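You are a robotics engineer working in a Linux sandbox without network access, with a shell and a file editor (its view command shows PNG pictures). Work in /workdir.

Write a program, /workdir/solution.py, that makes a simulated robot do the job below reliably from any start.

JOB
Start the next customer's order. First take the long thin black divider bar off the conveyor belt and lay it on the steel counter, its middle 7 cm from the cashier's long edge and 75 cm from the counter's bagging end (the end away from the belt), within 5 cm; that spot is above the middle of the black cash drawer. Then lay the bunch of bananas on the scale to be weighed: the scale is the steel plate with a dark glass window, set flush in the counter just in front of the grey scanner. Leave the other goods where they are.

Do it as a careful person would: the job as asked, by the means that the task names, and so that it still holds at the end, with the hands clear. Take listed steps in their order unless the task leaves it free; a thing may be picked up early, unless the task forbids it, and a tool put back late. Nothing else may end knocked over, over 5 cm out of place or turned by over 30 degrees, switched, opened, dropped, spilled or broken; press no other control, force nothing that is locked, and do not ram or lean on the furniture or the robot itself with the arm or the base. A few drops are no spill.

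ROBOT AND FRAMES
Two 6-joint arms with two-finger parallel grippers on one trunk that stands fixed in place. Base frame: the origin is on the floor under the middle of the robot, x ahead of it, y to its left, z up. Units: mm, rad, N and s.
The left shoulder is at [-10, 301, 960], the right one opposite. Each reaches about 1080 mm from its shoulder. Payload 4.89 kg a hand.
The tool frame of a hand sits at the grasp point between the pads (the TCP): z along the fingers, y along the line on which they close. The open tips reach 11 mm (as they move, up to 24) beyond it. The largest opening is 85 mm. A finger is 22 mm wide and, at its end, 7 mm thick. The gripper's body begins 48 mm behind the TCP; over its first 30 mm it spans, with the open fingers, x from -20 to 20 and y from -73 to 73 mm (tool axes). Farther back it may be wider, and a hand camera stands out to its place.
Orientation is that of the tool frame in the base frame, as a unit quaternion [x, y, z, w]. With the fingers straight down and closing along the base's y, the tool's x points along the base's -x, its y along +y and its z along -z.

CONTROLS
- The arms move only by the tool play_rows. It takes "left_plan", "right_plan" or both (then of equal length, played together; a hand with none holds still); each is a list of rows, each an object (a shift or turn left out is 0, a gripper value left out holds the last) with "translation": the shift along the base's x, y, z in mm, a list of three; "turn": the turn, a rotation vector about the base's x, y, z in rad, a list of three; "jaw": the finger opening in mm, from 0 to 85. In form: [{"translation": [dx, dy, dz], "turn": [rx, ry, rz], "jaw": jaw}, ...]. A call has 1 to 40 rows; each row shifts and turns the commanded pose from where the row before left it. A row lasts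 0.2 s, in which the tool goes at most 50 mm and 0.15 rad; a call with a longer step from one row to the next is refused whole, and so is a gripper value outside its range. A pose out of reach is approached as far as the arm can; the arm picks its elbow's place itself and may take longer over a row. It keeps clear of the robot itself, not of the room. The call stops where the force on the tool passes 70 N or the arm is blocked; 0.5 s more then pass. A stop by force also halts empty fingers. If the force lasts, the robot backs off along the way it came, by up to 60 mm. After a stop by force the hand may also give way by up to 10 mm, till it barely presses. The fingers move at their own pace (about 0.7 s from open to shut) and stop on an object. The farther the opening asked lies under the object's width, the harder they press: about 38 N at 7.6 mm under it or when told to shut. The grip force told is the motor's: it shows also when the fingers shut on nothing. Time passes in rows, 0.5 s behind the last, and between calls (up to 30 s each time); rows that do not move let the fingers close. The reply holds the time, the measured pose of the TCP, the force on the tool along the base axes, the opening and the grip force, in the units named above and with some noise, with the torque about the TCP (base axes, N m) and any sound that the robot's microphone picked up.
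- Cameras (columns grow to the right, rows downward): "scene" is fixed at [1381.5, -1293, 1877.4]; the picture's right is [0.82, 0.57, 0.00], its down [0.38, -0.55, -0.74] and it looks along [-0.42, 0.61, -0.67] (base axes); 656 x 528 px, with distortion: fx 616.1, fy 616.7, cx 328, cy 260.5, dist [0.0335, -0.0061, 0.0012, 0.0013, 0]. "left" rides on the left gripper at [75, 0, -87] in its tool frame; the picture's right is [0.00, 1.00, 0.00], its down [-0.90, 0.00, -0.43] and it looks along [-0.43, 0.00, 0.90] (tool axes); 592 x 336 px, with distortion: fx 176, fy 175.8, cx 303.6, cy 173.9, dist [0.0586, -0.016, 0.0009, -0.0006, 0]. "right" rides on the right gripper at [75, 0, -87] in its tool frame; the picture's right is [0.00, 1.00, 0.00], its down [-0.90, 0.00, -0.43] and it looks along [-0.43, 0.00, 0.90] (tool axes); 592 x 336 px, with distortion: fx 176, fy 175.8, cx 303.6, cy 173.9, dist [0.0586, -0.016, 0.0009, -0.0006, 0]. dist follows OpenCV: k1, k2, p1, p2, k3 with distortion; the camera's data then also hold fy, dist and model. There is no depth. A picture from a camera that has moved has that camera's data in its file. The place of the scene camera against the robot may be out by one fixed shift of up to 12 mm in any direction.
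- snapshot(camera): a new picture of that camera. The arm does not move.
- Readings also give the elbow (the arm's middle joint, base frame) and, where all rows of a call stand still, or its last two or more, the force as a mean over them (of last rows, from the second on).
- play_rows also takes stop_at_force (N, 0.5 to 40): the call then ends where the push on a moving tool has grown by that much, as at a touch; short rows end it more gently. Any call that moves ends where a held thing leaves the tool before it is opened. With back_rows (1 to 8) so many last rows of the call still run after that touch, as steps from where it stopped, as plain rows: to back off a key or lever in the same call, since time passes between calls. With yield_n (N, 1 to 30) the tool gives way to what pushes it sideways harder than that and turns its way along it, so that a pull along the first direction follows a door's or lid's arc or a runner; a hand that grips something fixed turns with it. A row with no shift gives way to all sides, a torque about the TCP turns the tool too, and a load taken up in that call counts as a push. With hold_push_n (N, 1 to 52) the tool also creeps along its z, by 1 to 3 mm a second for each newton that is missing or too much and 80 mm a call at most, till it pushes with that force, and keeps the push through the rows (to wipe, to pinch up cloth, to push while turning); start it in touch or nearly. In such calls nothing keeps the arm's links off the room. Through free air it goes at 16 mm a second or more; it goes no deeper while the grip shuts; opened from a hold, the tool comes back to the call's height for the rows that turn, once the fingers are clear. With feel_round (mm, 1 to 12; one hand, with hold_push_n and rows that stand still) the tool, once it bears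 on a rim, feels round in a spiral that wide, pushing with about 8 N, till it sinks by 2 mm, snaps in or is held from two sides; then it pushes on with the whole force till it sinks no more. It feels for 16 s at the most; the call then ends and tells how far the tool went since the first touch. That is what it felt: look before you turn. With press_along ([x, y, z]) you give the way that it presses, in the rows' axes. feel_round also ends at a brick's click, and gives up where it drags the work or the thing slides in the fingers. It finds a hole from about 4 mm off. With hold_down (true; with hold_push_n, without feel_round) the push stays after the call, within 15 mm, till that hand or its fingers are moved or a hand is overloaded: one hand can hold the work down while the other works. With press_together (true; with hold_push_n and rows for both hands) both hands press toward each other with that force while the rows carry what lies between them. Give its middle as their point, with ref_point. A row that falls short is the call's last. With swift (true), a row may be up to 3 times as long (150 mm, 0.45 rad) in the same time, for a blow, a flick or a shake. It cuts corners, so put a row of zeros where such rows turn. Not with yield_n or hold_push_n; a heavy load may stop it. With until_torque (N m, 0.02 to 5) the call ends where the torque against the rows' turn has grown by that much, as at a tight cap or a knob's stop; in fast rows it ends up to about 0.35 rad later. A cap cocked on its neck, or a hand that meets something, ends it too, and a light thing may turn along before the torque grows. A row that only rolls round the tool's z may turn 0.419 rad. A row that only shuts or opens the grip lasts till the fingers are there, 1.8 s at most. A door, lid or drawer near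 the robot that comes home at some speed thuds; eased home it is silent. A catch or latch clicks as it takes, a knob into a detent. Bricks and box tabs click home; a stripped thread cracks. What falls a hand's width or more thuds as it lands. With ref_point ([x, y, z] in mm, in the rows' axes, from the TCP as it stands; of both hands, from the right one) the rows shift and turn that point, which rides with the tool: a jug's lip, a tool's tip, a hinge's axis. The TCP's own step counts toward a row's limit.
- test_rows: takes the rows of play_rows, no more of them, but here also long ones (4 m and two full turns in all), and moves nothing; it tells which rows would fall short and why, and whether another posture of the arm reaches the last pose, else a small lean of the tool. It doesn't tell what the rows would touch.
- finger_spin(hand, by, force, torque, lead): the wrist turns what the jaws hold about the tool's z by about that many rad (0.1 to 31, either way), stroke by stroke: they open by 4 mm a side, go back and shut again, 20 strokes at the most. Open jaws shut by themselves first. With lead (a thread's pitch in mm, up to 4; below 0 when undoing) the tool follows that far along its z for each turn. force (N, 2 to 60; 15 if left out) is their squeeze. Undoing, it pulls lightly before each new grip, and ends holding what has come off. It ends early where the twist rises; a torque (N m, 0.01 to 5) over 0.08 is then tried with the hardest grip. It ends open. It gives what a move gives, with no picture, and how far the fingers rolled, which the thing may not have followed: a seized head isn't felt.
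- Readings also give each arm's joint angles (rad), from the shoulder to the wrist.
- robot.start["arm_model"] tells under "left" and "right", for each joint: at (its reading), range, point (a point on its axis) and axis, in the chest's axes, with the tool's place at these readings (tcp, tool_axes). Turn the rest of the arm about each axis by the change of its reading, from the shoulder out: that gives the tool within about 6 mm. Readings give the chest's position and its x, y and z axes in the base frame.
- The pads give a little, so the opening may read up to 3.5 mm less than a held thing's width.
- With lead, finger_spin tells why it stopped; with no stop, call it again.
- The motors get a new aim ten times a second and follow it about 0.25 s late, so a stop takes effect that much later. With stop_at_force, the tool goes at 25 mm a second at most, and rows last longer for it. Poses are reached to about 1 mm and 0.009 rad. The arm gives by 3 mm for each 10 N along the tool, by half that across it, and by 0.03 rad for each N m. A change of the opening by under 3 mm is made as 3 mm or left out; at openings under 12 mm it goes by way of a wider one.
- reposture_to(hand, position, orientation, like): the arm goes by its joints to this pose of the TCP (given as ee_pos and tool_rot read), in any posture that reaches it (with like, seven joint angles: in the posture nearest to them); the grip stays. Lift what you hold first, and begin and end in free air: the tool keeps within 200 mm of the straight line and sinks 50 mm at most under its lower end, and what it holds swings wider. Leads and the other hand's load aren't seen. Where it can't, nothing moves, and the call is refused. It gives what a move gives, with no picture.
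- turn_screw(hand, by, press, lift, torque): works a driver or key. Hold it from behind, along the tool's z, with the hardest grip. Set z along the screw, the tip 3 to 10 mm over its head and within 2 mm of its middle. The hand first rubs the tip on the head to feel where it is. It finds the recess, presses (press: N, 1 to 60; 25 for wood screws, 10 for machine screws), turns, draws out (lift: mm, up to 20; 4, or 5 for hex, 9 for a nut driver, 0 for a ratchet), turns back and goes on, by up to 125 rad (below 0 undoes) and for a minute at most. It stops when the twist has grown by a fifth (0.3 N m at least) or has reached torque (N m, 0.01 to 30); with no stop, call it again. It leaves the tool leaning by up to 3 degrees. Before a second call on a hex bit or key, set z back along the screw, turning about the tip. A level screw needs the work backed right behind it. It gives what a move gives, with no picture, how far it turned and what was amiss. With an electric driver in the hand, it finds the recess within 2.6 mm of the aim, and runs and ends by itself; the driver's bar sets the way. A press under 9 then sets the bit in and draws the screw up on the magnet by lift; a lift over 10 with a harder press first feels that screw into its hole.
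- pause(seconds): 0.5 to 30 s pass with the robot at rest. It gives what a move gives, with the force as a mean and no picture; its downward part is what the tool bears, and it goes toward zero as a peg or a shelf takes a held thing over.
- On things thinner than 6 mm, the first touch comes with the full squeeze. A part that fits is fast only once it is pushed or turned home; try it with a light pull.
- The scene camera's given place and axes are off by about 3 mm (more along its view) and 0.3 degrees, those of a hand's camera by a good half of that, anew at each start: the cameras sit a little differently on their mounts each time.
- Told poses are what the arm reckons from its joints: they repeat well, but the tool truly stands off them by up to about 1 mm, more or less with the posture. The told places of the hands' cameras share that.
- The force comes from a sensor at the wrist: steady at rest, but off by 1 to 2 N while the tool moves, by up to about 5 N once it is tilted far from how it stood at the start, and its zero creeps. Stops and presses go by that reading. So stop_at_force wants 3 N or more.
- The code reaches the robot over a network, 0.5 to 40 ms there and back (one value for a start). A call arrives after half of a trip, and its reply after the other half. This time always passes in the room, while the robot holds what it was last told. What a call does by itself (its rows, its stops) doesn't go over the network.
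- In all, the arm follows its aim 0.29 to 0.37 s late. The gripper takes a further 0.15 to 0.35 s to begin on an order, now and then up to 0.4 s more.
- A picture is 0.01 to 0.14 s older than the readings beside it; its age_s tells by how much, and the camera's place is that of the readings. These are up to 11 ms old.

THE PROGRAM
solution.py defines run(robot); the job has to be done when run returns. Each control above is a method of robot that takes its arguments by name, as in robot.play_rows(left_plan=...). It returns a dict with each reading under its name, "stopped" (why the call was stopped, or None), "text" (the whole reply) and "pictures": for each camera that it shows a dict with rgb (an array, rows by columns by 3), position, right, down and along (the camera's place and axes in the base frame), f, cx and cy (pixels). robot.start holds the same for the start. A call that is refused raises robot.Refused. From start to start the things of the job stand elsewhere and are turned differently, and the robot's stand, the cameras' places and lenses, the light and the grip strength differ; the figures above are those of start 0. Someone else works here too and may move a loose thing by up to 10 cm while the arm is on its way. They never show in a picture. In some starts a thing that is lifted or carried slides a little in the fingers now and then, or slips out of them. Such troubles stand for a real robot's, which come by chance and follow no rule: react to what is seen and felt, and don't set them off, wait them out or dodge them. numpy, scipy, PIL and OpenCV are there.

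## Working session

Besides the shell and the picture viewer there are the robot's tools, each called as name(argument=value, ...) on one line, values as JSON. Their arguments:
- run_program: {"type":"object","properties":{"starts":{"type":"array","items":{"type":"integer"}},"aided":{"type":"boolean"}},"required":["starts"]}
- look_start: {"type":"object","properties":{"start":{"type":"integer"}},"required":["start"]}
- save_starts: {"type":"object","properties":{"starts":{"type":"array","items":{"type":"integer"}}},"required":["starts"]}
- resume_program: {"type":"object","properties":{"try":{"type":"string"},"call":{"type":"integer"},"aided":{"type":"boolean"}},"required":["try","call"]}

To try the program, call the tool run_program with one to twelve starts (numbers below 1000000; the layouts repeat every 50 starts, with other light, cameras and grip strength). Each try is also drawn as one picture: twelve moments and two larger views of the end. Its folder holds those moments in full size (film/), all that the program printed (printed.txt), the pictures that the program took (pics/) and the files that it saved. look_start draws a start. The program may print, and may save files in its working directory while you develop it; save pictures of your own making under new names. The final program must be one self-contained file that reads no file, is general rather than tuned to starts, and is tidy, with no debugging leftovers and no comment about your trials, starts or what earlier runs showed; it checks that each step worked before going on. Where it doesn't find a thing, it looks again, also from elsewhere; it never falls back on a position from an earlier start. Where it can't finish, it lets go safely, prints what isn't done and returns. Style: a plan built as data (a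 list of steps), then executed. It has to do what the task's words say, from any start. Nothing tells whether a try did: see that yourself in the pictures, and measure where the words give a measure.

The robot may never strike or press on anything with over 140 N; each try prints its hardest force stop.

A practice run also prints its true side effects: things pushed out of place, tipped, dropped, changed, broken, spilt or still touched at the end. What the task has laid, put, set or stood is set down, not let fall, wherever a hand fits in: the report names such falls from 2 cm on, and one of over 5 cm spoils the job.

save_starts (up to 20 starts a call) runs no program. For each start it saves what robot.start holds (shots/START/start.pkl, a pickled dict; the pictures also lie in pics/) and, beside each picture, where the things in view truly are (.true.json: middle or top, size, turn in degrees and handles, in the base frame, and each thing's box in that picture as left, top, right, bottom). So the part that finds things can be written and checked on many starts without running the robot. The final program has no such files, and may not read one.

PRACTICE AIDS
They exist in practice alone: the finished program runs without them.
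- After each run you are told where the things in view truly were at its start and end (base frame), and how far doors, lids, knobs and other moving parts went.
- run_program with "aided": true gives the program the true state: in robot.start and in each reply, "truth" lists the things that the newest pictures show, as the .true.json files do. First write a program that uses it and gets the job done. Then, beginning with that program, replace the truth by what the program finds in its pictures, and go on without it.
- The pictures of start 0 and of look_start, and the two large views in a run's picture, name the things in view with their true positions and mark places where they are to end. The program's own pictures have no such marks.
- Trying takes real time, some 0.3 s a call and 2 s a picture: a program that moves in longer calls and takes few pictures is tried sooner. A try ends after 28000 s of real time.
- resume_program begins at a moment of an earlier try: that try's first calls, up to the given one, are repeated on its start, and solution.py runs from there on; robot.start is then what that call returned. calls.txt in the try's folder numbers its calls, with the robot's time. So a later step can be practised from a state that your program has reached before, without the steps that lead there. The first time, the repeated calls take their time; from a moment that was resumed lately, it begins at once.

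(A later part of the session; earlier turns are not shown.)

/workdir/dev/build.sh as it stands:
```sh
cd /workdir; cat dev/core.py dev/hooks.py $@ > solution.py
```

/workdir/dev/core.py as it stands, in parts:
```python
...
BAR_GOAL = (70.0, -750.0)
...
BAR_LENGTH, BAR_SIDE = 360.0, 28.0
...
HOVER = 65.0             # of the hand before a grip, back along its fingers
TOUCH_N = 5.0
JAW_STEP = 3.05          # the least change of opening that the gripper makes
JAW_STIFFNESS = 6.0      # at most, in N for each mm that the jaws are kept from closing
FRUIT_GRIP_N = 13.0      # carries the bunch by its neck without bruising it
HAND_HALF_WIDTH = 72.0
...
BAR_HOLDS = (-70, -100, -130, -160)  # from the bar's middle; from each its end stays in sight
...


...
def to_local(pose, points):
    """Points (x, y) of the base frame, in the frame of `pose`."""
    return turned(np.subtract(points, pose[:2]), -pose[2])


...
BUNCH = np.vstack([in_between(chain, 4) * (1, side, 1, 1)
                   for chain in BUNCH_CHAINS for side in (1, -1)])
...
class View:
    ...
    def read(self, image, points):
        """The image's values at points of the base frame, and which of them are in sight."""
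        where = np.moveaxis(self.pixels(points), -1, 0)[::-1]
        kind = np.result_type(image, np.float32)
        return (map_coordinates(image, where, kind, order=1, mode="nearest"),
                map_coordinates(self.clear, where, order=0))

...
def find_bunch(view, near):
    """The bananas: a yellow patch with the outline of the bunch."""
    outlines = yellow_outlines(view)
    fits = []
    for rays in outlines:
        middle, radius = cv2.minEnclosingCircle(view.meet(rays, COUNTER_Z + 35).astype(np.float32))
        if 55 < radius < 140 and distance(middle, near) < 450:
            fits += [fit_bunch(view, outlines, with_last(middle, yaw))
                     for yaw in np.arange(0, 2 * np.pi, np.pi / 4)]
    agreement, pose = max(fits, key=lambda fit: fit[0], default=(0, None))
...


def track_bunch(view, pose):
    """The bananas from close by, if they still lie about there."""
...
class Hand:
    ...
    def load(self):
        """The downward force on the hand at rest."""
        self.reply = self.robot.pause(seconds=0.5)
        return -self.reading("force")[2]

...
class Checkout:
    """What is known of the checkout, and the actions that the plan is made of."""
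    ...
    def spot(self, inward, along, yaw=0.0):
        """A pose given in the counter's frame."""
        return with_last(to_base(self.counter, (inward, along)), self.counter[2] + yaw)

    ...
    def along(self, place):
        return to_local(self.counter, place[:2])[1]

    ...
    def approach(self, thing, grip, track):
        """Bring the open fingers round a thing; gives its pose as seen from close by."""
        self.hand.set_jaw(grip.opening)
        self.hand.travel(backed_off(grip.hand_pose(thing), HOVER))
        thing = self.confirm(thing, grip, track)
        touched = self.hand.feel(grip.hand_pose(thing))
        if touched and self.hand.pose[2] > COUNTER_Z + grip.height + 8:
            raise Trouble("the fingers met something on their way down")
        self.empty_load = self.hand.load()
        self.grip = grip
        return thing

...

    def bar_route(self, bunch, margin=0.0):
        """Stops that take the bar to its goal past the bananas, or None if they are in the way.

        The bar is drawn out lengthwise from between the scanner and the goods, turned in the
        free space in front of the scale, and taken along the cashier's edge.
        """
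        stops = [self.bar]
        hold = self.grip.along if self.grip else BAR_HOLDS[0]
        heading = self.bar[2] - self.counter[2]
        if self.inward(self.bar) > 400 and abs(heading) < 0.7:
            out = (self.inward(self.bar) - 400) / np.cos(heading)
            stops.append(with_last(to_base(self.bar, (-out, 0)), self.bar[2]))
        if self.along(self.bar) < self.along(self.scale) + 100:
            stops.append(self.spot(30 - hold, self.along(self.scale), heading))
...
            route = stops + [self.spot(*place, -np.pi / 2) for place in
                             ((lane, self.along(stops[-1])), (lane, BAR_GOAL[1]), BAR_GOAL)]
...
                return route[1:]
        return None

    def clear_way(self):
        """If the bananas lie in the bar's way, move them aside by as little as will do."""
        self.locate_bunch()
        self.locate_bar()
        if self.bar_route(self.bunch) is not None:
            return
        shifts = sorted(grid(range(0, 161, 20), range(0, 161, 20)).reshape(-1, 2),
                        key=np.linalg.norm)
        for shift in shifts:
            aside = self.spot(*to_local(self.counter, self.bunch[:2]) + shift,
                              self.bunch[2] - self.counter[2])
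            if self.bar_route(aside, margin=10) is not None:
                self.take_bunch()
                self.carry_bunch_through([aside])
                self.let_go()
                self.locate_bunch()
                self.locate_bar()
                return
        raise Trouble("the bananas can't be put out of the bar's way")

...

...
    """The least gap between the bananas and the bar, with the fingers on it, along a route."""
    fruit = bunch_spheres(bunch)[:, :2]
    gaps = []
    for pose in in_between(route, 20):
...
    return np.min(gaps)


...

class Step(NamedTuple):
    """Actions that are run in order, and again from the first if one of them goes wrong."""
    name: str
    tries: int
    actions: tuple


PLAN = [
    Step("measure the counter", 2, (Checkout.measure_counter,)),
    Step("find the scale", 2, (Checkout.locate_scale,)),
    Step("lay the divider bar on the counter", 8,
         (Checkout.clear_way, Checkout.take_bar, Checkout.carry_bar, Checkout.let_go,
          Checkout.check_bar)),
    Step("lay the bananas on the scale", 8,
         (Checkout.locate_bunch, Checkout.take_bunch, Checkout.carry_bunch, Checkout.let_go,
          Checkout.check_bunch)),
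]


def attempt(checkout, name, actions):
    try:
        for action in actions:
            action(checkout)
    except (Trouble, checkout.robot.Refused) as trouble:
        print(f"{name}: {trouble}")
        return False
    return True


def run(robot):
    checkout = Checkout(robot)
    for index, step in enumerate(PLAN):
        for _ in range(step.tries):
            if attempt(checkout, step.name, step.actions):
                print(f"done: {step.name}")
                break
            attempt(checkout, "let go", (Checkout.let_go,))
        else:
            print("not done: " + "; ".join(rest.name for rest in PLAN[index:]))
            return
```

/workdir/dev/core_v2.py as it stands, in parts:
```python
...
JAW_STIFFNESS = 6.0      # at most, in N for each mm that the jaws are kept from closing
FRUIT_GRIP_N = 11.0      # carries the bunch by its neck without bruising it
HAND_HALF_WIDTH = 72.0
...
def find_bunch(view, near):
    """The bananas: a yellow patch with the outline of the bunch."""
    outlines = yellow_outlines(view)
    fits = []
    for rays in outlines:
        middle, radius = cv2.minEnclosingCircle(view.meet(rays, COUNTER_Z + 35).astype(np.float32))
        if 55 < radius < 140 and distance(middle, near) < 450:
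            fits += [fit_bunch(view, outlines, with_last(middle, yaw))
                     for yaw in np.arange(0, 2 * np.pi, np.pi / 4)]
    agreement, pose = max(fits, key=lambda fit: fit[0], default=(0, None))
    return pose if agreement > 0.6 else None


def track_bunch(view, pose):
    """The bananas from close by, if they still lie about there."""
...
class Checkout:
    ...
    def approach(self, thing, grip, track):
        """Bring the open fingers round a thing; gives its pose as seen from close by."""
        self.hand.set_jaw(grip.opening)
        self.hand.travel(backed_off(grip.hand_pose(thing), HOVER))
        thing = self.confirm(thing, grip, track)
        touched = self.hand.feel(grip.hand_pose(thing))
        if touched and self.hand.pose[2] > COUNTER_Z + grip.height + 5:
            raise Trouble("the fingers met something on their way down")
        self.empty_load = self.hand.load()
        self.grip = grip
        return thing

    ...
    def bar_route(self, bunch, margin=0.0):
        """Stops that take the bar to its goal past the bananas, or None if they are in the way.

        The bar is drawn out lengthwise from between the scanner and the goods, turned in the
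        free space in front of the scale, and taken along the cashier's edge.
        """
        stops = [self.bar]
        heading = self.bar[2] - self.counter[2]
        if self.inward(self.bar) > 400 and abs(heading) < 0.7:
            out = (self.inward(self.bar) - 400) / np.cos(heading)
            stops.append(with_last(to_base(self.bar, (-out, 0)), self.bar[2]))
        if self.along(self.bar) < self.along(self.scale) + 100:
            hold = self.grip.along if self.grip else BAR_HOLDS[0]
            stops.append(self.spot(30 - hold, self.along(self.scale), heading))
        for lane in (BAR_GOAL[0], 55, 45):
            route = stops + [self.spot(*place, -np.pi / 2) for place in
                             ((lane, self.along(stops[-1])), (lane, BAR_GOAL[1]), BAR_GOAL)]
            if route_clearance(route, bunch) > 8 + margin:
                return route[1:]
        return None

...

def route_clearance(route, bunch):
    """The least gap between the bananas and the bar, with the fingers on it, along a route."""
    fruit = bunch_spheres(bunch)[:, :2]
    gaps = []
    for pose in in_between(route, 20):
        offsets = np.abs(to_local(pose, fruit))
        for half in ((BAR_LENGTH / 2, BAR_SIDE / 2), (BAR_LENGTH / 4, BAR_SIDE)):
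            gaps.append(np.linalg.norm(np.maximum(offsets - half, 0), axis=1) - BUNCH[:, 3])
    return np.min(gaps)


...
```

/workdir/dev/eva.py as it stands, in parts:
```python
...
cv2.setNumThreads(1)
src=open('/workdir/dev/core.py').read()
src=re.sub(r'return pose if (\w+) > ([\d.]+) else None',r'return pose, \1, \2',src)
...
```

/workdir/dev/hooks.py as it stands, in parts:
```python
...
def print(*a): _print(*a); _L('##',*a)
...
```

View /tmp/m.png

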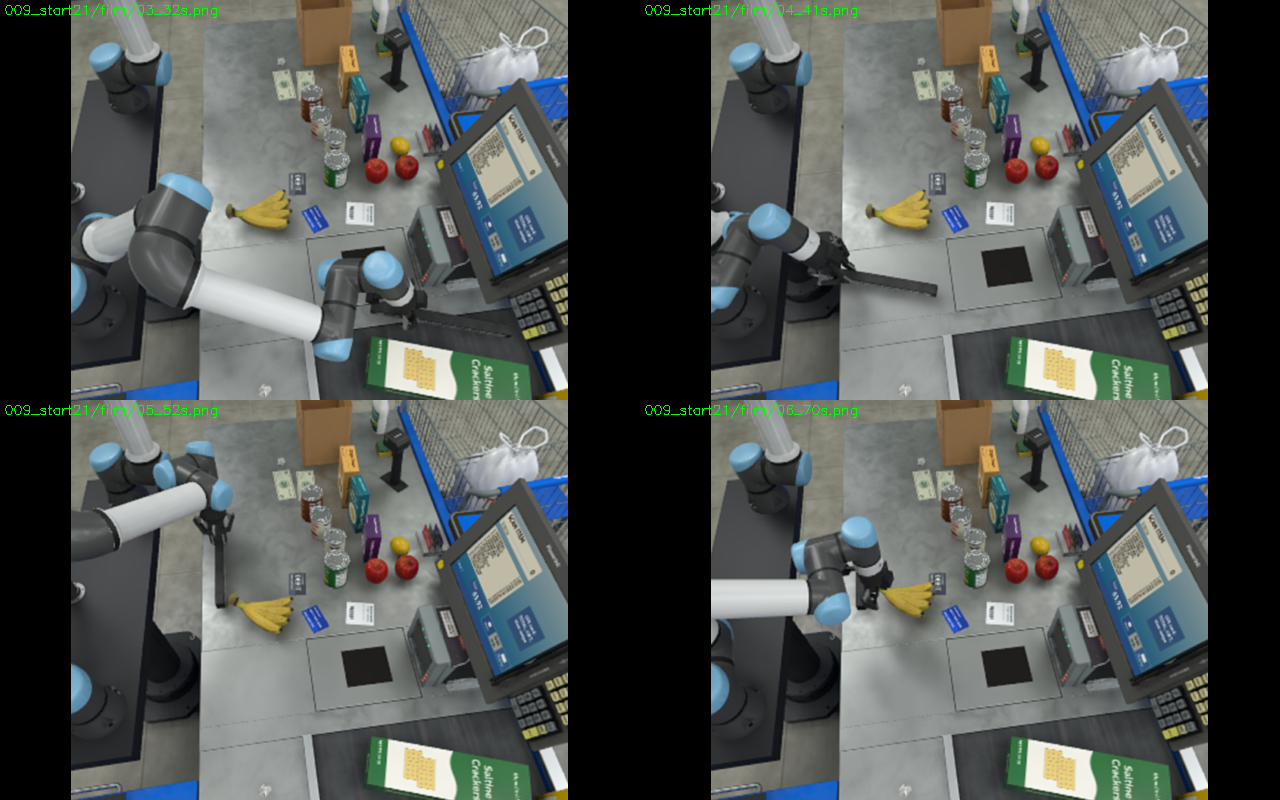

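```bash
cd /workdir && cp dev/core.py dev/core_v2.py && python3 - <<'E'
p='/workdir/dev/core.py'
s=open(p).read()
def rep(a,b):
    global s
    assert s.count(a)==1,(s.count(a),a)
    s=s.replace(a,b)
rep("FRUIT_GRIP_N = 11.0 ","FRUIT_GRIP_N = 13.0 ")
rep("HAND_HALF_WIDTH = 72.0\n","HAND_HALF_WIDTH = 72.0\nFINGERS_HALF = (50.0, 50.0)          # the room that the fingers take up round their hold\n")
rep("BAR_HOLDS = (-70, -100, -130, -160)  # from the bar's middle; from each its end stays in sight\n",
    "BAR_HOLDS = (-70, -100, -130, -160)  # from the bar's middle; from each its end stays in sight\n"
    "BAR_LANES = (70, 55, 40, 30)         # from the cashier's edge; in each it is over the counter\n")
rep("    return pose if agreement > 0.6 else None\n\n\ndef track_bunch","    return pose if agreement > 0.5 else None\n\n\ndef track_bunch")
rep("COUNTER_Z + grip.height + 5:","COUNTER_Z + grip.height + 8:")
rep("""        stops = [self.bar]
        heading""","""        stops = [self.bar]
        hold = self.grip.along if self.grip else BAR_HOLDS[0]
        heading""")
rep("""            hold = self.grip.along if self.grip else BAR_HOLDS[0]
            stops.append""","""            stops.append""")
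rep("for lane in (BAR_GOAL[0], 55, 45):","for lane in BAR_LANES:")
rep("route_clearance(route, bunch) > 8","route_clearance(route, hold, bunch) > 8")
rep("def route_clearance(route, bunch):","def route_clearance(route, hold, bunch):")
rep("""        offsets = np.abs(to_local(pose, fruit))
        for half in ((BAR_LENGTH / 2, BAR_SIDE / 2), (BAR_LENGTH / 4, BAR_SIDE)):
            gaps.append(np.linalg.norm(np.maximum(offsets - half, 0), axis=1) - BUNCH[:, 3])
""","""        for middle, half in ((0, (BAR_LENGTH / 2, BAR_SIDE / 2)), (hold, FINGERS_HALF)):
            beyond = np.abs(to_local(pose, fruit) - (middle, 0)) - half
            gaps.append(np.linalg.norm(np.maximum(beyond, 0), axis=1) - BUNCH[:, 3])
""")
open(p,'w').write(s)
E
cat > /tmp/lanes.py <<'E'
import sys,json,glob; sys.path.insert(0,'/workdir/dev')
from core import *
class R: start={'left_width':85,'right_width':85}
c=Checkout(R); c.counter=np.array([0,750.,0]); c.scale=np.array([455,-417.,0]); c.bar=np.array([633,-593,np.radians(-18)])
for s in range(30):
    T={}
    for g in glob.glob(f'/workdir/shots/{s}/**/*.true.json',recursive=True):
        d=json.load(open(g)); d=d if isinstance(d,list) else d.get('things',d)
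        for t in d: T[t['name']]=t
    b=T['bunch of bananas']; sc=T['scale']
    p=np.array([b['centre'][0]-sc['top'][0]+455,b['centre'][1]-sc['top'][1]-417,np.radians(b['yaw'])])
    r=c.bar_route(p)
    print(s,(p*[1,1,57.3]).round(),None if r is None else (r[-2][0],round(route_clearance([c.bar]+r,-70,p)), round(route_clearance(r[-1:]*2,-70,p))))
E
python3 /tmp/lanes.py
```

```text
0 [ 193. -207.  -77.] (np.float64(55.0), 15, 36)
1 [ 217. -227.   -1.] (np.float64(70.0), 12, 55)
2 [ 187. -204. -107.] (np.float64(70.0), 18, 58)
3 [ 190. -188.  -89.] (np.float64(55.0), 22, 43)
4 [ 206. -225.   -4.] (np.float64(55.0), 15, 43)
5 [ 203. -188.   97.] (np.float64(70.0), 28, 75)
6 [ 187. -176.   98.] (np.float64(70.0), 13, 57)
7 [ 188. -201.   74.] (np.float64(40.0), 23, 53)
8 [ 186. -212. -100.] (np.float64(70.0), 14, 50)
9 [ 204. -190.  -86.] (np.float64(70.0), 18, 54)
10 [ 187. -187.   72.] (np.float64(40.0), 20, 44)
11 [ 192. -189.   90.] (np.float64(70.0), 10, 61)
12 [ 201. -184.   83.] (np.float64(70.0), 13, 64)
13 [ 187. -189.   69.] (np.float64(40.0), 17, 42)
14 [ 192. -186.   89.] (np.float64(70.0), 9, 60)
15 [ 197. -228.  176.] (np.float64(30.0), 16, 27)
16 [ 194. -184.  103.] (np.float64(70.0), 25, 67)
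17 [ 187. -217.  104.] (np.float64(70.0), 19, 58)
18 [ 198. -220.  103.] (np.float64(70.0), 29, 71)
19 [ 192. -193. -108.] (np.float64(70.0), 21, 63)
20 [ 190. -203.  -70.] (np.float64(40.0), 21, 27)
21 [ 194. -220. -179.] (np.float64(30.0), 13, 24)
22 [ 193. -216. -105.] (np.float64(70.0), 27, 63)
23 [ 212. -227.   -6.] (np.float64(55.0), 21, 49)
24 [ 205. -210.  -90.] (np.float64(70.0), 23, 59)
25 [ 204. -230.  -90.] (np.float64(70.0), 22, 58)
26 [ 202. -227.  178.] (np.float64(40.0), 11, 32)
27 [ 205. -210.  -90.] (np.float64(70.0), 23, 59)
28 [ 200. -188.   86.] (np.float64(70.0), 14, 66)
29 [ 188. -208. -103.] (np.float64(70.0), 19, 55)
```

```bash
cd /workdir && python3 - <<'E'
p='/workdir/dev/core.py'
s=open(p).read()
def rep(a,b):
    global s
    assert s.count(a)==1,(s.count(a),a)
    s=s.replace(a,b)
rep("(70, 55, 40, 30)","(70, 55, 40, 25)")
rep("""        for lane in BAR_LANES:
            route = stops + [self.spot(*place, -np.pi / 2) for place in
                             ((lane, self.along(stops[-1])), (lane, BAR_GOAL[1]), BAR_GOAL)]
            if route_clearance(route, hold, bunch) > 8 + margin:
                return route[1:]
        return None
""","""        routes = [stops + [self.spot(*place, -np.pi / 2) for place in
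                           ((lane, self.along(stops[-1])), (lane, BAR_GOAL[1]), BAR_GOAL)]
                  for lane in BAR_LANES]
        gaps = [min(route_clearance(route, hold, bunch), AMPLE_GAP) for route in routes]
        return routes[np.argmax(gaps)][1:] if max(gaps) >= gap else None
""")
rep("def bar_route(self, bunch, margin=0.0):","def bar_route(self, bunch, gap=LEAST_GAP):")
rep("self.bar_route(aside, margin=10)","self.bar_route(aside, AMPLE_GAP)")
rep("TOUCH_N = 5.0\n","LEAST_GAP = 8.0          # to the bananas when the bar is carried past them\nAMPLE_GAP = 22.0\nTOUCH_N = 5.0\n")
i=s.index("class Step(NamedTuple)")
s=s[:i]+'''class Step(NamedTuple):
    """Actions that are run in order, and again from the first if one of them goes wrong."""
    name: str
    tries: int
    actions: tuple
    unless: tuple = ()  # checks that show that there is nothing to do


LAY_BAR = (Checkout.clear_way, Checkout.take_bar, Checkout.carry_bar, Checkout.let_go,
           Checkout.check_bar)
LAY_BUNCH = (Checkout.locate_bunch, Checkout.take_bunch, Checkout.carry_bunch, Checkout.let_go,
             Checkout.check_bunch)
PLAN = [
    Step("measure the counter", 2, (Checkout.measure_counter,)),
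    Step("find the scale", 2, (Checkout.locate_scale,)),
    Step("lay the divider bar on the counter", 8, LAY_BAR),
    Step("lay the bananas on the scale", 8, LAY_BUNCH),
    Step("see that the bar is still in its place", 3, LAY_BAR, unless=(Checkout.check_bar,)),
]


def attempt(checkout, name, actions):
    try:
        for action in actions:
            action(checkout)
    except (Trouble, checkout.robot.Refused) as trouble:
        print(f"{name}: {trouble}")
        return False
    return True


def carry_out(checkout, step):
    if step.unless and attempt(checkout, step.name, step.unless):
        return True
    for _ in range(step.tries):
        if attempt(checkout, step.name, step.actions):
            return True
        attempt(checkout, "let go", (Checkout.let_go,))
    return False


def run(robot):
    checkout = Checkout(robot)
    for index, step in enumerate(PLAN):
        if not carry_out(checkout, step):
            print("not done: " + "; ".join(rest.name for rest in PLAN[index:]))
            return
        print(f"done: {step.name}")
'''
open(p,'w').write(s)
E
python3 /tmp/lanes.py | awk '{printf "%s | ", $0} END {print ""}' | sed 's/np.float64//g'; sh dev/build.sh; python3 -c "import ast;ast.parse(open('/workdir/solution.py').read())"
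```

```text
0 [ 193. -207.  -77.] ((40.0), 30, 36) | 1 [ 217. -227.   -1.] ((55.0), 27, 55) | 2 [ 187. -204. -107.] ((55.0), 33, 58) | 3 [ 190. -188.  -89.] ((55.0), 22, 43) | 4 [ 206. -225.   -4.] ((40.0), 30, 43) | 5 [ 203. -188.   97.] ((70.0), 28, 75) | 6 [ 187. -176.   98.] ((55.0), 28, 57) | 7 [ 188. -201.   74.] ((40.0), 23, 53) | 8 [ 186. -212. -100.] ((55.0), 29, 50) | 9 [ 204. -190.  -86.] ((55.0), 33, 54) | 10 [ 187. -187.   72.] ((25.0), 35, 44) | 11 [ 192. -189.   90.] ((55.0), 25, 61) | 12 [ 201. -184.   83.] ((55.0), 28, 64) | 13 [ 187. -189.   69.] ((25.0), 32, 42) | 14 [ 192. -186.   89.] ((55.0), 24, 60) | 15 [ 197. -228.  176.] ((25.0), 21, 27) | 16 [ 194. -184.  103.] ((70.0), 25, 67) | 17 [ 187. -217.  104.] ((55.0), 34, 58) | 18 [ 198. -220.  103.] ((70.0), 29, 71) | 19 [ 192. -193. -108.] ((55.0), 36, 63) | 20 [ 190. -203.  -70.] ((25.0), 27, 27) | 21 [ 194. -220. -179.] ((25.0), 18, 24) | 22 [ 193. -216. -105.] ((70.0), 27, 63) | 23 [ 212. -227.   -6.] ((40.0), 36, 49) | 24 [ 205. -210.  -90.] ((70.0), 23, 59) | 25 [ 204. -230.  -90.] ((70.0), 22, 58) | 26 [ 202. -227.  178.] ((25.0), 26, 32) | 27 [ 205. -210.  -90.] ((70.0), 23, 59) | 28 [ 200. -188.   86.] ((55.0), 29, 66) | 29 [ 188. -208. -103.] ((55.0), 34, 55) | 
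```

run_program(starts=[15,21,26,20,13,23], aided=true)

```text
start 15: the program ran to its end; ended at 138 s after 82 calls; force stops 0; side effects: none; picture: runs/018_start15/film.png
truly, at the start (base frame, mm): lane divider bar middle [988.0, -593.0, 884.0], turned 162.0 degrees; front strip top [485.0, 0.0, 870.0], turned -90.0 degrees; bunch of bananas middle [552.0, -228.0, 903.0], turned 176.0 degrees; scale top [810.0, -417.0, 870.0], turned -90.0 degrees; crumpled receipt middle [521.0, -700.0, 885.0], turned -90.0 degrees; grey bank card middle [665.0, -110.0, 870.0], turned -96.0 degrees; tomato soup can middle [770.0, 90.0, 920.0], turned -65.0 degrees; baked beans can middle [750.0, 180.0, 925.0], turned -90.0 degrees; cash drawer middle [477.0, 6.0, 752.0], slid to 0.0 (shut 0.0, open 310.0); tomato soup can middle [800.0, -10.0, 920.0], turned -110.0 degrees; sweet corn can middle [790.0, -110.0, 925.0], turned -85.0 degrees; ink pad middle [285.0, -790.0, 878.0], turned 0.0 degrees; blue gift card middle [705.0, -245.0, 870.0], turned -70.0 degrees
truly, at the end (base frame, mm): lane divider bar middle [426.0, 5.0, 884.0], turned 90.0 degrees; front strip top [485.0, 0.0, 870.0], turned -90.0 degrees; bunch of bananas middle [822.0, -419.0, 903.0], turned 178.0 degrees; scale top [810.0, -417.0, 870.0], turned -90.0 degrees; grey bank card middle [665.0, -110.0, 870.0], turned -96.0 degrees; cash drawer middle [477.0, 6.0, 752.0], slid to 0.0 (shut 0.0, open 310.0); tomato soup can middle [770.0, 90.0, 920.0], turned -65.0 degrees; baked beans can middle [750.0, 180.0, 925.0], turned -90.0 degrees; tomato soup can middle [800.0, -10.0, 920.0], turned -110.0 degrees; sweet corn can middle [790.0, -110.0, 925.0], turned -85.0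 degrees
truly, parts that move: cash drawer slides from 0 (shut) to 310 (open) mm: 0 at the start, 0 to 0 on the way, 0 at the end; lane light switch turns from -12 (shut) to 12 (open) degrees: 12 at the start, 12 to 12 on the way, 12 at the end; belt switch turns from -12 (shut) to 12 (open) degrees: -12 at the start, -12 to -12 on the way, -12 at the end; till power switch turns from -12 (shut) to 12 (open) degrees: 12 at the start, 12 to 12 on the way, 12 at the end; scale platter slides from 0 (shut) to 8 (open) mm: 0 at the start, 0 to 0.3 on the way, 0.3 at the end; number zero key slides from 0 (shut) to 3 (open) mm: -0 at the start, -0 to -0 on the way, -0 at the end; number one key slides from 0 (shut) to 3 (open) mm: -0 at the start, -0 to -0 on the way, -0 at the end; number two key slides from 0 (shut) to 3 (open) mm: -0 at the start, -0 to -0 on the way, -0 at the end
done: measure the counter
done: find the scale
done: lay the divider bar on the counter
lay the bananas on the scale: it no longer lies where it was seen
done: lay the bananas on the scale
done: see that the bar is still in its place

start 21: the program ran to its end; ended at 127 s after 75 calls; force stops 0; side effects: none; picture: runs/018_start21/film.png
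truly, at the start (base frame, mm): lane divider bar middle [988.0, -593.0, 884.0], turned 162.0 degrees; front strip top [485.0, 0.0, 870.0], turned -90.0 degrees; bunch of bananas middle [549.0, -220.0, 903.0], turned -179.0 degrees; scale top [810.0, -417.0, 870.0], turned -90.0 degrees; grey bank card middle [665.0, -110.0, 870.0], turned -96.0 degrees; tomato soup can middle [770.0, 90.0, 920.0], turned -65.0 degrees; tomato soup can middle [800.0, -10.0, 920.0], turned -110.0 degrees; sweet corn can middle [790.0, -110.0, 925.0], turned -85.0 degrees; crumpled receipt middle [521.0, -700.0, 885.0], turned -90.0 degrees; baked beans can middle [750.0, 180.0, 925.0], turned -90.0 degrees; blue gift card middle [705.0, -245.0, 870.0], turned -70.0 degrees; macaroni box middle [900.0, 120.0, 960.0], turned -82.0 degrees; raisin box middle [920.0, -10.0, 935.0], turned -96.0 degrees; ink pad middle [285.0, -790.0, 878.0], turned 0.0 degrees; apple middle [920.0, -115.0, 903.0], turned -90.0 degrees; coupon slip middle [845.0, -245.0, 870.0], its own corners [[811.0, -198.0, 870.0], [795.0, -274.0, 870.0], [878.0, -292.0, 870.0], [895.0, -216.0, 870.0]], 100% lying open
truly, at the end (base frame, mm): lane divider bar middle [423.0, 2.0, 884.0], turned 90.0 degrees; front strip top [485.0, 0.0, 870.0], turned -90.0 degrees; bunch of bananas middle [823.0, -420.0, 903.0], turned 178.0 degrees; scale top [810.0, -417.0, 870.0], turned -90.0 degrees; grey bank card middle [665.0, -110.0, 870.0], turned -96.0 degrees; cash drawer middle [477.0, 6.0, 752.0], slid to 0.0 (shut 0.0, open 310.0); tomato soup can middle [770.0, 90.0, 920.0], turned -65.0 degrees; baked beans can middle [750.0, 180.0, 925.0], turned -90.0 degrees; tomato soup can middle [800.0, -10.0, 920.0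], turned -110.0 degrees; sweet corn can middle [790.0, -110.0, 925.0], turned -85.0 degrees
truly, parts that move: lane light switch turns from -12 (shut) to 12 (open) degrees: 12 at the start, 12 to 12 on the way, 12 at the end; belt switch turns from -12 (shut) to 12 (open) degrees: -12 at the start, -12 to -12 on the way, -12 at the end; scale platter slides from 0 (shut) to 8 (open) mm: 0 at the start, 0 to 0.3 on the way, 0.3 at the end; number zero key slides from 0 (shut) to 3 (open) mm: -0 at the start, -0 to -0 on the way, -0 at the end; number one key slides from 0 (shut) to 3 (open) mm: -0 at the start, -0 to -0 on the way, -0 at the end; cash drawer slides from 0 (shut) to 310 (open) mm: 0 at the start, 0 to 0 on the way, 0 at the end; double zero key slides from 0 (shut) to 3 (open) mm: -0 at the start, -0 to -0 on the way, -0 at the end; number two key slides from 0 (shut) to 3 (open) mm: -0 at the start, -0 to -0 on the way, -0 at the end
done: measure the counter
done: find the scale
done: lay the divider bar on the counter
lay the bananas on the scale: it no longer lies where it was seen
done: lay the bananas on the scale
done: see that the bar is still in its place

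start 26: the program ran to its end; ended at 127 s after 74 calls; force stops 0; side effects: none; picture: runs/018_start26/film.png
truly, at the start (base frame, mm): lane divider bar middle [1038.0, -593.0, 884.0], turned 162.0 degrees; front strip top [535.0, 0.0, 870.0], turned -90.0 degrees; bunch of bananas middle [607.0, -227.0, 903.0], turned 178.0 degrees; scale top [860.0, -417.0, 870.0], turned -90.0 degrees; grey bank card middle [715.0, -110.0, 870.0], turned -96.0 degrees; tomato soup can middle [820.0, 90.0, 920.0], turned -65.0 degrees; crumpled receipt middle [571.0, -700.0, 885.0], turned -90.0 degrees; baked beans can middle [800.0, 180.0, 925.0], turned -90.0 degrees; tomato soup can middle [850.0, -10.0, 920.0], turned -110.0 degrees; sweet corn can middle [840.0, -110.0, 925.0], turned -85.0 degrees; blue gift card middle [755.0, -245.0, 870.0], turned -70.0 degrees; macaroni box middle [950.0, 120.0, 960.0], turned -82.0 degrees; twenty dollar bill middle [715.0, 350.0, 870.0], its own corners [[677.0, 425.0, 870.0], [688.0, 270.0, 870.0], [753.0, 274.0, 870.0], [743.0, 430.0, 870.0]], 100% lying open; raisin box middle [970.0, -10.0, 935.0], turned -96.0 degrees; ink pad middle [335.0, -790.0, 878.0], turned 0.0 degrees
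truly, at the end (base frame, mm): lane divider bar middle [477.0, 6.0, 884.0], turned 90.0 degrees; front strip top [535.0, 0.0, 870.0], turned -90.0 degrees; bunch of bananas middle [871.0, -420.0, 903.0], turned 177.0 degrees; scale top [860.0, -417.0, 870.0], turned -90.0 degrees; grey bank card middle [715.0, -110.0, 870.0], turned -96.0 degrees; cash drawer middle [527.0, 6.0, 752.0], slid to 0.0 (shut 0.0, open 310.0); tomato soup can middle [820.0, 90.0, 920.0], turned -65.0 degrees; baked beans can middle [800.0, 180.0, 925.0], turned -90.0 degrees; tomato soup can middle [850.0, -10.0, 920.0], turned -110.0 degrees; sweet corn can middle [840.0, -110.0, 925.0], turned -85.0 degrees
truly, parts that move: lane light switch turns from -12 (shut) to 12 (open) degrees: 12 at the start, 12 to 12 on the way, 12 at the end; belt switch turns from -12 (shut) to 12 (open) degrees: -12 at the start, -12 to -12 on the way, -12 at the end; scale platter slides from 0 (shut) to 8 (open) mm: 0 at the start, 0 to 0.3 on the way, 0.3 at the end; number zero key slides from 0 (shut) to 3 (open) mm: -0 at the start, -0 to -0 on the way, -0 at the end; number one key slides from 0 (shut) to 3 (open) mm: -0 at the start, -0 to -0 on the way, -0 at the end; cash drawer slides from 0 (shut) to 310 (open) mm: 0 at the start, 0 to 0 on the way, 0 at the end; double zero key slides from 0 (shut) to 3 (open) mm: -0 at the start, -0 to -0 on the way, -0 at the end; number two key slides from 0 (shut) to 3 (open) mm: -0 at the start, -0 to -0 on the way, -0 at the end
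done: measure the counter
done: find the scale
done: lay the divider bar on the counter
done: lay the bananas on the scale
done: see that the bar is still in its place

start 20: the program ran to its end; ended at 127 s after 71 calls; force stops 0; side effects: none; picture: runs/018_start20/film.png
truly, at the start (base frame, mm): lane divider bar middle [1038.0, -593.0, 884.0], turned 162.0 degrees; front strip top [535.0, 0.0, 870.0], turned -90.0 degrees; bunch of bananas middle [595.0, -203.0, 903.0], turned -70.0 degrees; scale top [860.0, -417.0, 870.0], turned -90.0 degrees; crumpled receipt middle [571.0, -700.0, 885.0], turned -90.0 degrees; grey bank card middle [715.0, -110.0, 870.0], turned -96.0 degrees; cash drawer middle [527.0, 6.0, 752.0], slid to 0.0 (shut 0.0, open 310.0); baked beans can middle [800.0, 180.0, 925.0], turned -90.0 degrees; tomato soup can middle [820.0, 90.0, 920.0], turned -65.0 degrees; ink pad middle [335.0, -790.0, 878.0], turned 0.0 degrees
truly, at the end (base frame, mm): lane divider bar middle [474.0, 6.0, 884.0], turned 90.0 degrees; front strip top [535.0, 0.0, 870.0], turned -90.0 degrees; bunch of bananas middle [870.0, -421.0, 903.0], turned -152.0 degrees; scale top [860.0, -417.0, 870.0], turned -90.0 degrees; grey bank card middle [715.0, -110.0, 870.0], turned -96.0 degrees; cash drawer middle [527.0, 6.0, 752.0], slid to 0.0 (shut 0.0, open 310.0); tomato soup can middle [820.0, 90.0, 920.0], turned -65.0 degrees; baked beans can middle [800.0, 180.0, 925.0], turned -90.0 degrees; tomato soup can middle [850.0, -10.0, 920.0], turned -110.0 degrees; sweet corn can middle [840.0, -110.0, 925.0], turned -85.0 degrees
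truly, parts that move: cash drawer slides from 0 (shut) to 310 (open) mm: 0 at the start, 0 to 0 on the way, 0 at the end; lane light switch turns from -12 (shut) to 12 (open) degrees: 12 at the start, 12 to 12 on the way, 12 at the end; belt switch turns from -12 (shut) to 12 (open) degrees: -12 at the start, -12 to -12 on the way, -12 at the end; till power switch turns from -12 (shut) to 12 (open) degrees: 12 at the start, 12 to 12 on the way, 12 at the end; scale platter slides from 0 (shut) to 8 (open) mm: 0 at the start, 0 to 0.3 on the way, 0.3 at the end; number zero key slides from 0 (shut) to 3 (open) mm: -0 at the start, -0 to -0 on the way, -0 at the end; number one key slides from 0 (shut) to 3 (open) mm: -0 at the start, -0 to -0 on the way, -0 at the end; double zero key slides from 0 (shut) to 3 (open) mm: -0 at the start, -0 to -0 on the way, -0 at the end
done: measure the counter
done: find the scale
done: lay the divider bar on the counter
done: lay the bananas on the scale
done: see that the bar is still in its place

start 13: the program ran to its end; ended at 149 s after 82 calls; force stops 0; side effects: none; picture: runs/018_start13/film.png
truly, at the start (base frame, mm): lane divider bar middle [1038.0, -643.0, 884.0], turned 162.0 degrees; front strip top [535.0, -50.0, 870.0], turned -90.0 degrees; bunch of bananas middle [592.0, -239.0, 903.0], turned 69.0 degrees; scale top [860.0, -467.0, 870.0], turned -90.0 degrees; crumpled receipt middle [571.0, -750.0, 885.0], turned -90.0 degrees; cash drawer middle [527.0, -44.0, 752.0], slid to 0.0 (shut 0.0, open 310.0); grey bank card middle [715.0, -160.0, 870.0], turned -96.0 degrees; ink pad middle [335.0, -840.0, 878.0], turned 0.0 degrees; baked beans can middle [800.0, 130.0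, 925.0], turned -90.0 degrees; tomato soup can middle [820.0, 40.0, 920.0], turned -65.0 degrees; blue gift card middle [755.0, -295.0, 870.0], turned -70.0 degrees; scale platter middle [866.0, -468.0, 864.0], slid to 0.0 (shut 0.0, open 8.0); tomato soup can middle [850.0, -60.0, 920.0], turned -110.0 degrees; sweet corn can middle [840.0, -160.0, 925.0], turned -85.0 degrees
truly, at the end (base frame, mm): lane divider bar middle [477.0, -48.0, 884.0], turned 90.0 degrees; front strip top [535.0, -50.0, 870.0], turned -90.0 degrees; bunch of bananas middle [865.0, -473.0, 903.0], turned 147.0 degrees; scale top [860.0, -467.0, 870.0], turned -90.0 degrees; grey bank card middle [715.0, -160.0, 870.0], turned -96.0 degrees; cash drawer middle [527.0, -44.0, 752.0], slid to 0.0 (shut 0.0, open 310.0); tomato soup can middle [820.0, 40.0, 920.0], turned -65.0 degrees; baked beans can middle [800.0, 130.0, 925.0], turned -90.0 degrees; tomato soup can middle [850.0, -60.0, 920.0], turned -110.0 degrees; sweet corn can middle [840.0, -160.0, 925.0], turned -85.0 degrees
truly, parts that move: cash drawer slides from 0 (shut) to 310 (open) mm: 0 at the start, 0 to 0 on the way, 0 at the end; scale platter slides from 0 (shut) to 8 (open) mm: 0 at the start, 0 to 0.3 on the way, 0.3 at the end; lane light switch turns from -12 (shut) to 12 (open) degrees: 12 at the start, 12 to 12 on the way, 12 at the end; belt switch turns from -12 (shut) to 12 (open) degrees: -12 at the start, -12 to -12 on the way, -12 at the end; till power switch turns from -12 (shut) to 12 (open) degrees: 12 at the start, 12 to 12 on the way, 12 at the end; number zero key slides from 0 (shut) to 3 (open) mm: -0 at the start, -0 to -0 on the way, -0 at the end; number one key slides from 0 (shut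) to 3 (open) mm: -0 at the start, -0 to -0 on the way, -0 at the end; double zero key slides from 0 (shut) to 3 (open) mm: -0 at the start, -0 to -0 on the way, -0 at the end
done: measure the counter
done: find the scale
done: lay the divider bar on the counter
done: lay the bananas on the scale
done: see that the bar is still in its place

start 23: the program ran to its end; ended at 218 s after 123 calls; force stops 0; side effects: none; picture: runs/018_start23/film.png
truly, at the start (base frame, mm): lane divider bar middle [1038.0, -593.0, 884.0], turned 162.0 degrees; front strip top [535.0, 0.0, 870.0], turned -90.0 degrees; bunch of bananas middle [617.0, -227.0, 903.0], turned -6.0 degrees; scale top [860.0, -417.0, 870.0], turned -90.0 degrees; crumpled receipt middle [571.0, -700.0, 885.0], turned -90.0 degrees; grey bank card middle [715.0, -110.0, 870.0], turned -96.0 degrees; cash drawer middle [527.0, 6.0, 752.0], slid to 0.0 (shut 0.0, open 310.0); ink pad middle [335.0, -790.0, 878.0], turned 0.0 degrees; tomato soup can middle [820.0, 90.0, 920.0], turned -65.0 degrees; sweet corn can middle [840.0, -110.0, 925.0], turned -85.0 degrees; tomato soup can middle [850.0, -10.0, 920.0], turned -110.0 degrees; blue gift card middle [755.0, -245.0, 870.0], turned -70.0 degrees; baked beans can middle [800.0, 180.0, 925.0], turned -90.0 degrees
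truly, at the end (base frame, mm): lane divider bar middle [473.0, 1.0, 884.0], turned 89.0 degrees; front strip top [535.0, 0.0, 870.0], turned -90.0 degrees; bunch of bananas middle [870.0, -422.0, 903.0], turned -153.0 degrees; scale top [860.0, -417.0, 870.0], turned -90.0 degrees; grey bank card middle [715.0, -110.0, 870.0], turned -96.0 degrees; cash drawer middle [527.0, 6.0, 752.0], slid to 0.0 (shut 0.0, open 310.0); tomato soup can middle [820.0, 90.0, 920.0], turned -65.0 degrees; baked beans can middle [800.0, 180.0, 925.0], turned -90.0 degrees; tomato soup can middle [850.0, -10.0, 920.0], turned -110.0 degrees; sweet corn can middle [840.0, -110.0, 925.0], turned -85.0 degrees
truly, parts that move: cash drawer slides from 0 (shut) to 310 (open) mm: 0 at the start, 0 to 0 on the way, 0 at the end; lane light switch turns from -12 (shut) to 12 (open) degrees: 12 at the start, 12 to 12 on the way, 12 at the end; belt switch turns from -12 (shut) to 12 (open) degrees: -12 at the start, -12 to -12 on the way, -12 at the end; till power switch turns from -12 (shut) to 12 (open) degrees: 12 at the start, 12 to 12 on the way, 12 at the end; scale platter slides from 0 (shut) to 8 (open) mm: 0 at the start, 0 to 0.3 on the way, 0.3 at the end; number zero key slides from 0 (shut) to 3 (open) mm: -0 at the start, -0 to -0 on the way, -0 at the end; number one key slides from 0 (shut) to 3 (open) mm: -0 at the start, -0 to -0 on the way, -0 at the end; double zero key slides from 0 (shut) to 3 (open) mm: -0 at the start, -0 to -0 on the way, -0 at the end
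done: measure the counter
done: find the scale
lay the divider bar on the counter: stopped in row 14 (right hand): the held thing left the tool; the commanded pose is now the measured one
lay the divider bar on the counter: it slipped out of the fingers
done: lay the divider bar on the counter
lay the bananas on the scale: it no longer lies where it was seen
done: lay the bananas on the scale
done: see that the bar is still in its place
```

```bash
cd /workdir; for d in runs/018_*; do echo -n "$d: "; grep -E '^>>.*bunch|done: lay the div' $d/log.txt | sed -E 's/.*true \[([^]]*)\].*/\1/; s/## done.*/BARDONE/; s/ +/ /g' | uniq | tr '\n' '|'; echo; done; sed -E 's/ q \[[^]]*\]//; s/ +/ /g' runs/018_start23/log.txt | cut -c1-170 | sed -n 20,100p
```

```text
runs/018_start13:  592. -239. 69.|BARDONE| 592. -239. 69.| 865. -473. 147.|
runs/018_start15:  552. -228. 176.|BARDONE| 552. -228. 176.| 538. -160. 177.| 823. -419. 178.| 822. -419. 178.|
runs/018_start20:  595. -203. -70.|BARDONE| 595. -203. -70.| 870. -421. -152.|
runs/018_start21:  549. -220. -179.|BARDONE| 549. -220. -179.| 491. -258. 180.| 487. -258. 180.| 823. -420. 178.|
runs/018_start23:  617. -227. -6.|BARDONE| 617. -227. -6.| 590. -286. -5.| 591. -291. -5.| 870. -422. -153.|
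runs/018_start26:  607. -227. 178.|BARDONE| 607. -227. 178.| 871. -420. 177.|
go 32.8 [974.8, -574.7, 922.6] F [-0.7, -0.8, -0.9] w 28.1 30.5 
>> find_bunch scene [ 613. -224. -6.] err [-4.1 2.5 0.3] true [ 617. -227. -6.] 0.2s
go 36.5 [733.4, -494.0, 923.4] F [-0.5, -0.8, 0.4] w 28.1 30.5 
go 40.4 [435.1, -396.5, 922.5] F [-0.8, -0.7, 0.6] w 28.1 30.6 
go 45.5 [455.7, -348.6, 922.8] F [-1.8, 0.4, 0.2] w 28.1 30.8 
go 48.8 [457.5, -92.4, 924.4] F [-1.5, -0.8, 3.9] w 0.0 20.8 stopped in row 14 (right hand): the held thing left the tool; the commanded pose is now the measured one 
## lay the divider bar on the counter: stopped in row 14 (right hand): the held thing left the tool; the commanded pose is now the measured one
pause 49.8 [457.5, -92.3, 924.4] F [-2.0, 0.4, 1.7] w 0.0 20.0 
jaw52 51.9 [457.5, -92.3, 924.5] F [-1.7, 0.3, 1.6] w 52.3 0.0 
go 53.5 [457.2, -65.0, 1029.9] F [-1.6, 1.3, 1.0] w 52.3 0.2 
>> find_bunch scene [ 613. -225. -6.] err [-4.3 1.7 -0.3] true [ 617. -227. -6.] 0.2s
go 57.6 [558.3, -224.6, 1135.1] F [-0.1, -0.4, 0.4] w 52.3 0.1 
jaw85 59.5 [558.3, -224.5, 1135.0] F [-0.2, -0.4, 0.7] w 85.0 0.1 
>> find_bunch [ 616. -227. 354.] err [-0.7 -0.5 -0.1] true [ 617. -227. -6.] 0.2s
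go 61.3 [466.6, -162.9, 1134.7] F [-0.3, -1.5, 1.1] w 85.0 0.2 
>> find_bar [ 452. -209. 272.] err [-1. 0.4 0.2] true [ 452. -208. 92.] 1.7s
jaw52 65.0 [466.7, -162.9, 1134.7] F [-0.3, -1.4, 1.3] w 52.3 0.1 
go 68.8 [448.3, -139.0, 962.8] F [0.5, -1.0, 1.1] w 52.3 0.0 
>> track_bar [ 452. -208. -88.] err [ 0.5 -0. 0.2] true [ 452. -208. 92.] 0.0s
feel 72.2 [449.9, -137.9, 897.9] F [-0.1, -0.6, 0.9] w 52.3 0.1 
pause 73.2 [449.8, -137.8, 897.9] F [-0.2, -0.5, 0.6] w 52.3 0.0 
jaw0 75.2 [449.8, -137.8, 897.9] F [0.1, -0.7, 1.1] w 28.1 31.0 
go 76.9 [449.8, -137.5, 922.8] F [-0.2, -0.9, -0.9] w 28.1 30.6 
>> find_bunch scene [ 612. -225. -6.] err [-5.5 1.6 -0.1] true [ 617. -227. -6.] 0.2s
go 78.3 [457.0, -137.6, 923.4] F [-0.2, -0.9, -1.1] w 28.1 30.8 
go 81.2 [457.9, 72.9, 923.0] F [-0.7, -0.9, -0.3] w 28.1 30.8 
go 82.4 [473.3, 71.4, 922.6] F [-0.6, -1.0, 0.2] w 27.7 1.7 
## lay the divider bar on the counter: it slipped out of the fingers
pause 83.4 [473.3, 71.2, 922.6] F [-0.6, -0.9, 0.5] w 0.0 24.8 
jaw52 85.5 [473.3, 71.2, 922.6] F [-0.6, -0.9, 0.6] w 51.9 0.1 
go 87.0 [472.8, 71.7, 1029.7] F [0.2, -0.7, 0.1] w 51.9 0.1 
>> find_bunch scene [ 614. -224. -6.] err [-3.3 2.4 0.4] true [ 617. -227. -6.] 0.3s
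go 91.1 [559.9, -223.9, 1134.8] F [-0.7, -0.9, 0.5] w 51.9 0.0 
jaw85 93.0 [559.9, -223.8, 1134.9] F [-0.7, -0.8, 0.6] w 85.0 0.0 
>> find_bunch [ 616. -227. 354.] err [-0.7 -0.4 0.2] true [ 617. -227. -6.] 0.2s
go 95.6 [467.6, 1.9, 1134.7] F [0.2, -1.3, 0.3] w 85.0 0.1 
>> find_bar [472. -2. 88.] err [-2.8 0.5 -0.1] true [473. 1. 88.] 1.7s
jaw52 99.3 [467.5, 1.8, 1135.0] F [0.1, -1.4, 0.4] w 51.9 0.0 
go 103.2 [474.0, 67.5, 963.3] F [0.4, -0.5, 0.6] w 51.9 0.1 
>> track_bar [473. 1. -92.] err [ 0.2 0. -0.1] true [473. 1. 88.] 0.0s
feel 106.7 [476.3, 71.1, 897.8] F [0.2, -0.5, 1.0] w 51.9 0.1 
pause 107.7 [476.2, 71.1, 897.9] F [0.1, -0.7, 0.8] w 51.9 0.0 
jaw0 109.6 [476.2, 71.1, 898.0] F [0.3, -0.7, 1.5] w 28.1 30.7 
go 111.3 [475.9, 71.2, 922.7] F [0.1, -0.8, -0.8] w 28.1 30.6 
>> find_bunch scene [ 612. -224. -6.] err [-5. 2.2 -0. ] true [ 617. -227. -6.] 0.2s
go 112.8 [472.8, 71.1, 922.9] F [0.5, -0.7, -0.9] w 28.1 31.0 
go 113.9 [472.9, 72.8, 923.6] F [0.2, -0.7, -0.5] w 28.1 30.6 
go 115.0 [473.3, 71.8, 921.9] F [-0.3, -0.9, -0.6] w 28.1 31.3 
feel 117.0 [473.5, 72.2, 898.1] F [-0.3, -1.1, 1.2] w 28.1 31.2 stopped in row 2 (right hand): the force on the tool changed by as much as was asked; the commanded pose n
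jaw52 118.9 [473.5, 72.2, 898.1] F [-0.3, -1.0, 1.0] w 51.9 0.1 
go 120.4 [473.0, 71.7, 1030.4] F [-0.5, -0.3, 0.2] w 52.3 0.0 
go 124.1 [468.0, 1.9, 1135.2] F [-0.4, -1.0, 0.5] w 51.9 0.1 
jaw85 126.0 [467.9, 2.0, 1135.2] F [-0.4, -1.0, 0.4] w 85.0 0.0 
>> find_bar [472. 2. 269.] err [0.8 1. 0.4] true [473. 1. 89.] 1.6s
## done: lay the divider bar on the counter
>> find_bunch scene [ 613. -225. -6.] err [-4. 2. 0.1] true [ 617. -227. -6.] 0.2s
go 130.3 [557.2, -224.5, 1134.9] F [-0.4, -0.3, 0.8] w 85.0 0.0 
>> find_bunch [ 616. -227. 354.] err [-0.7 -0.3 0.2] true [ 617. -227. -6.] 0.2s
jaw64 132.4 [557.3, -224.4, 1134.9] F [0.0, -0.5, 1.0] w 64.4 0.1 
go 134.5 [684.1, -233.9, 972.9] F [0.1, -0.7, 0.9] w 64.0 0.1 
>> track_bunch [ 591. -282. -7.] err [ 1. 4.3 -1.5] true [ 590. -286. -5.] 0.0s
## lay the bananas on the scale: it no longer lies where it was seen
go 135.9 [684.9, -233.6, 1030.1] F [-0.3, -0.8, -0.5] w 64.4 0.1 
>> find_bunch scene [ 587. -289. -6.] err [-3.7 1.6 -0.9] true [ 591. -291. -5.] 0.2s
go 138.2 [532.3, -289.6, 1134.4] F [-0.4, -0.8, 0.6] w 64.4 0.1 
jaw85 139.9 [532.5, -289.5, 1134.8] F [-0.1, -0.8, 0.9] w 85.0 0.1 
>> find_bunch [ 590. -291. -6.] err [-1.1 -0.2 -0.7] true [ 591. -291. -5.] 0.2s
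jaw64 141.9 [532.5, -289.5, 1134.8] F [0.0, -0.9, 0.7] w 64.0 0.0 
go 144.0 [657.6, -297.8, 973.0] F [0.4, -1.0, 0.9] w 64.0 0.0 
>> track_bunch [ 591. -291. -6.] err [-0.2 -0.1 -0.7] true [ 591. -291. -5.] 0.0s
feel 147.4 [658.3, -297.5, 908.5] F [-0.1, -0.9, 1.7] w 64.0 0.1 
pause 148.4 [658.2, -297.5, 908.5] F [0.1, -0.6, 1.7] w 64.0 0.1 
>> track_bunch [ 592. -290. -6.] err [ 1. 0.6 -1.1] true [ 591. -291. -5.] 0.0s
jaw61 150.5 [658.2, -297.5, 908.5] F [0.0, -0.6, 1.7] w 61.2 0.0 
jaw58 151.8 [658.2, -297.5, 908.5] F [0.1, -0.4, 1.6] w 58.1 0.0 
jaw55 153.1 [658.2, -297.5, 908.5] F [0.1, -0.6, 1.6] w 55.4 0.0 
jaw52 154.4 [658.2, -297.5, 908.5] F [-0.1, -0.5, 1.5] w 51.9 0.1 
jaw49 155.7 [658.2, -297.5, 908.5] F [-0.1, -0.5, 2.0] w 49.1 0.2 
jaw46 157.1 [658.2, -297.5, 908.5] F [0.0, -0.5, 1.6] w 46.0 0.1 
jaw43 158.4 [658.2, -297.5, 908.5] F [0.0, -0.5, 1.3] w 43.3 0.1 
jaw40 159.7 [658.2, -297.5, 908.5] F [0.1, -0.4, 1.6] w 40.6 0.1 
```

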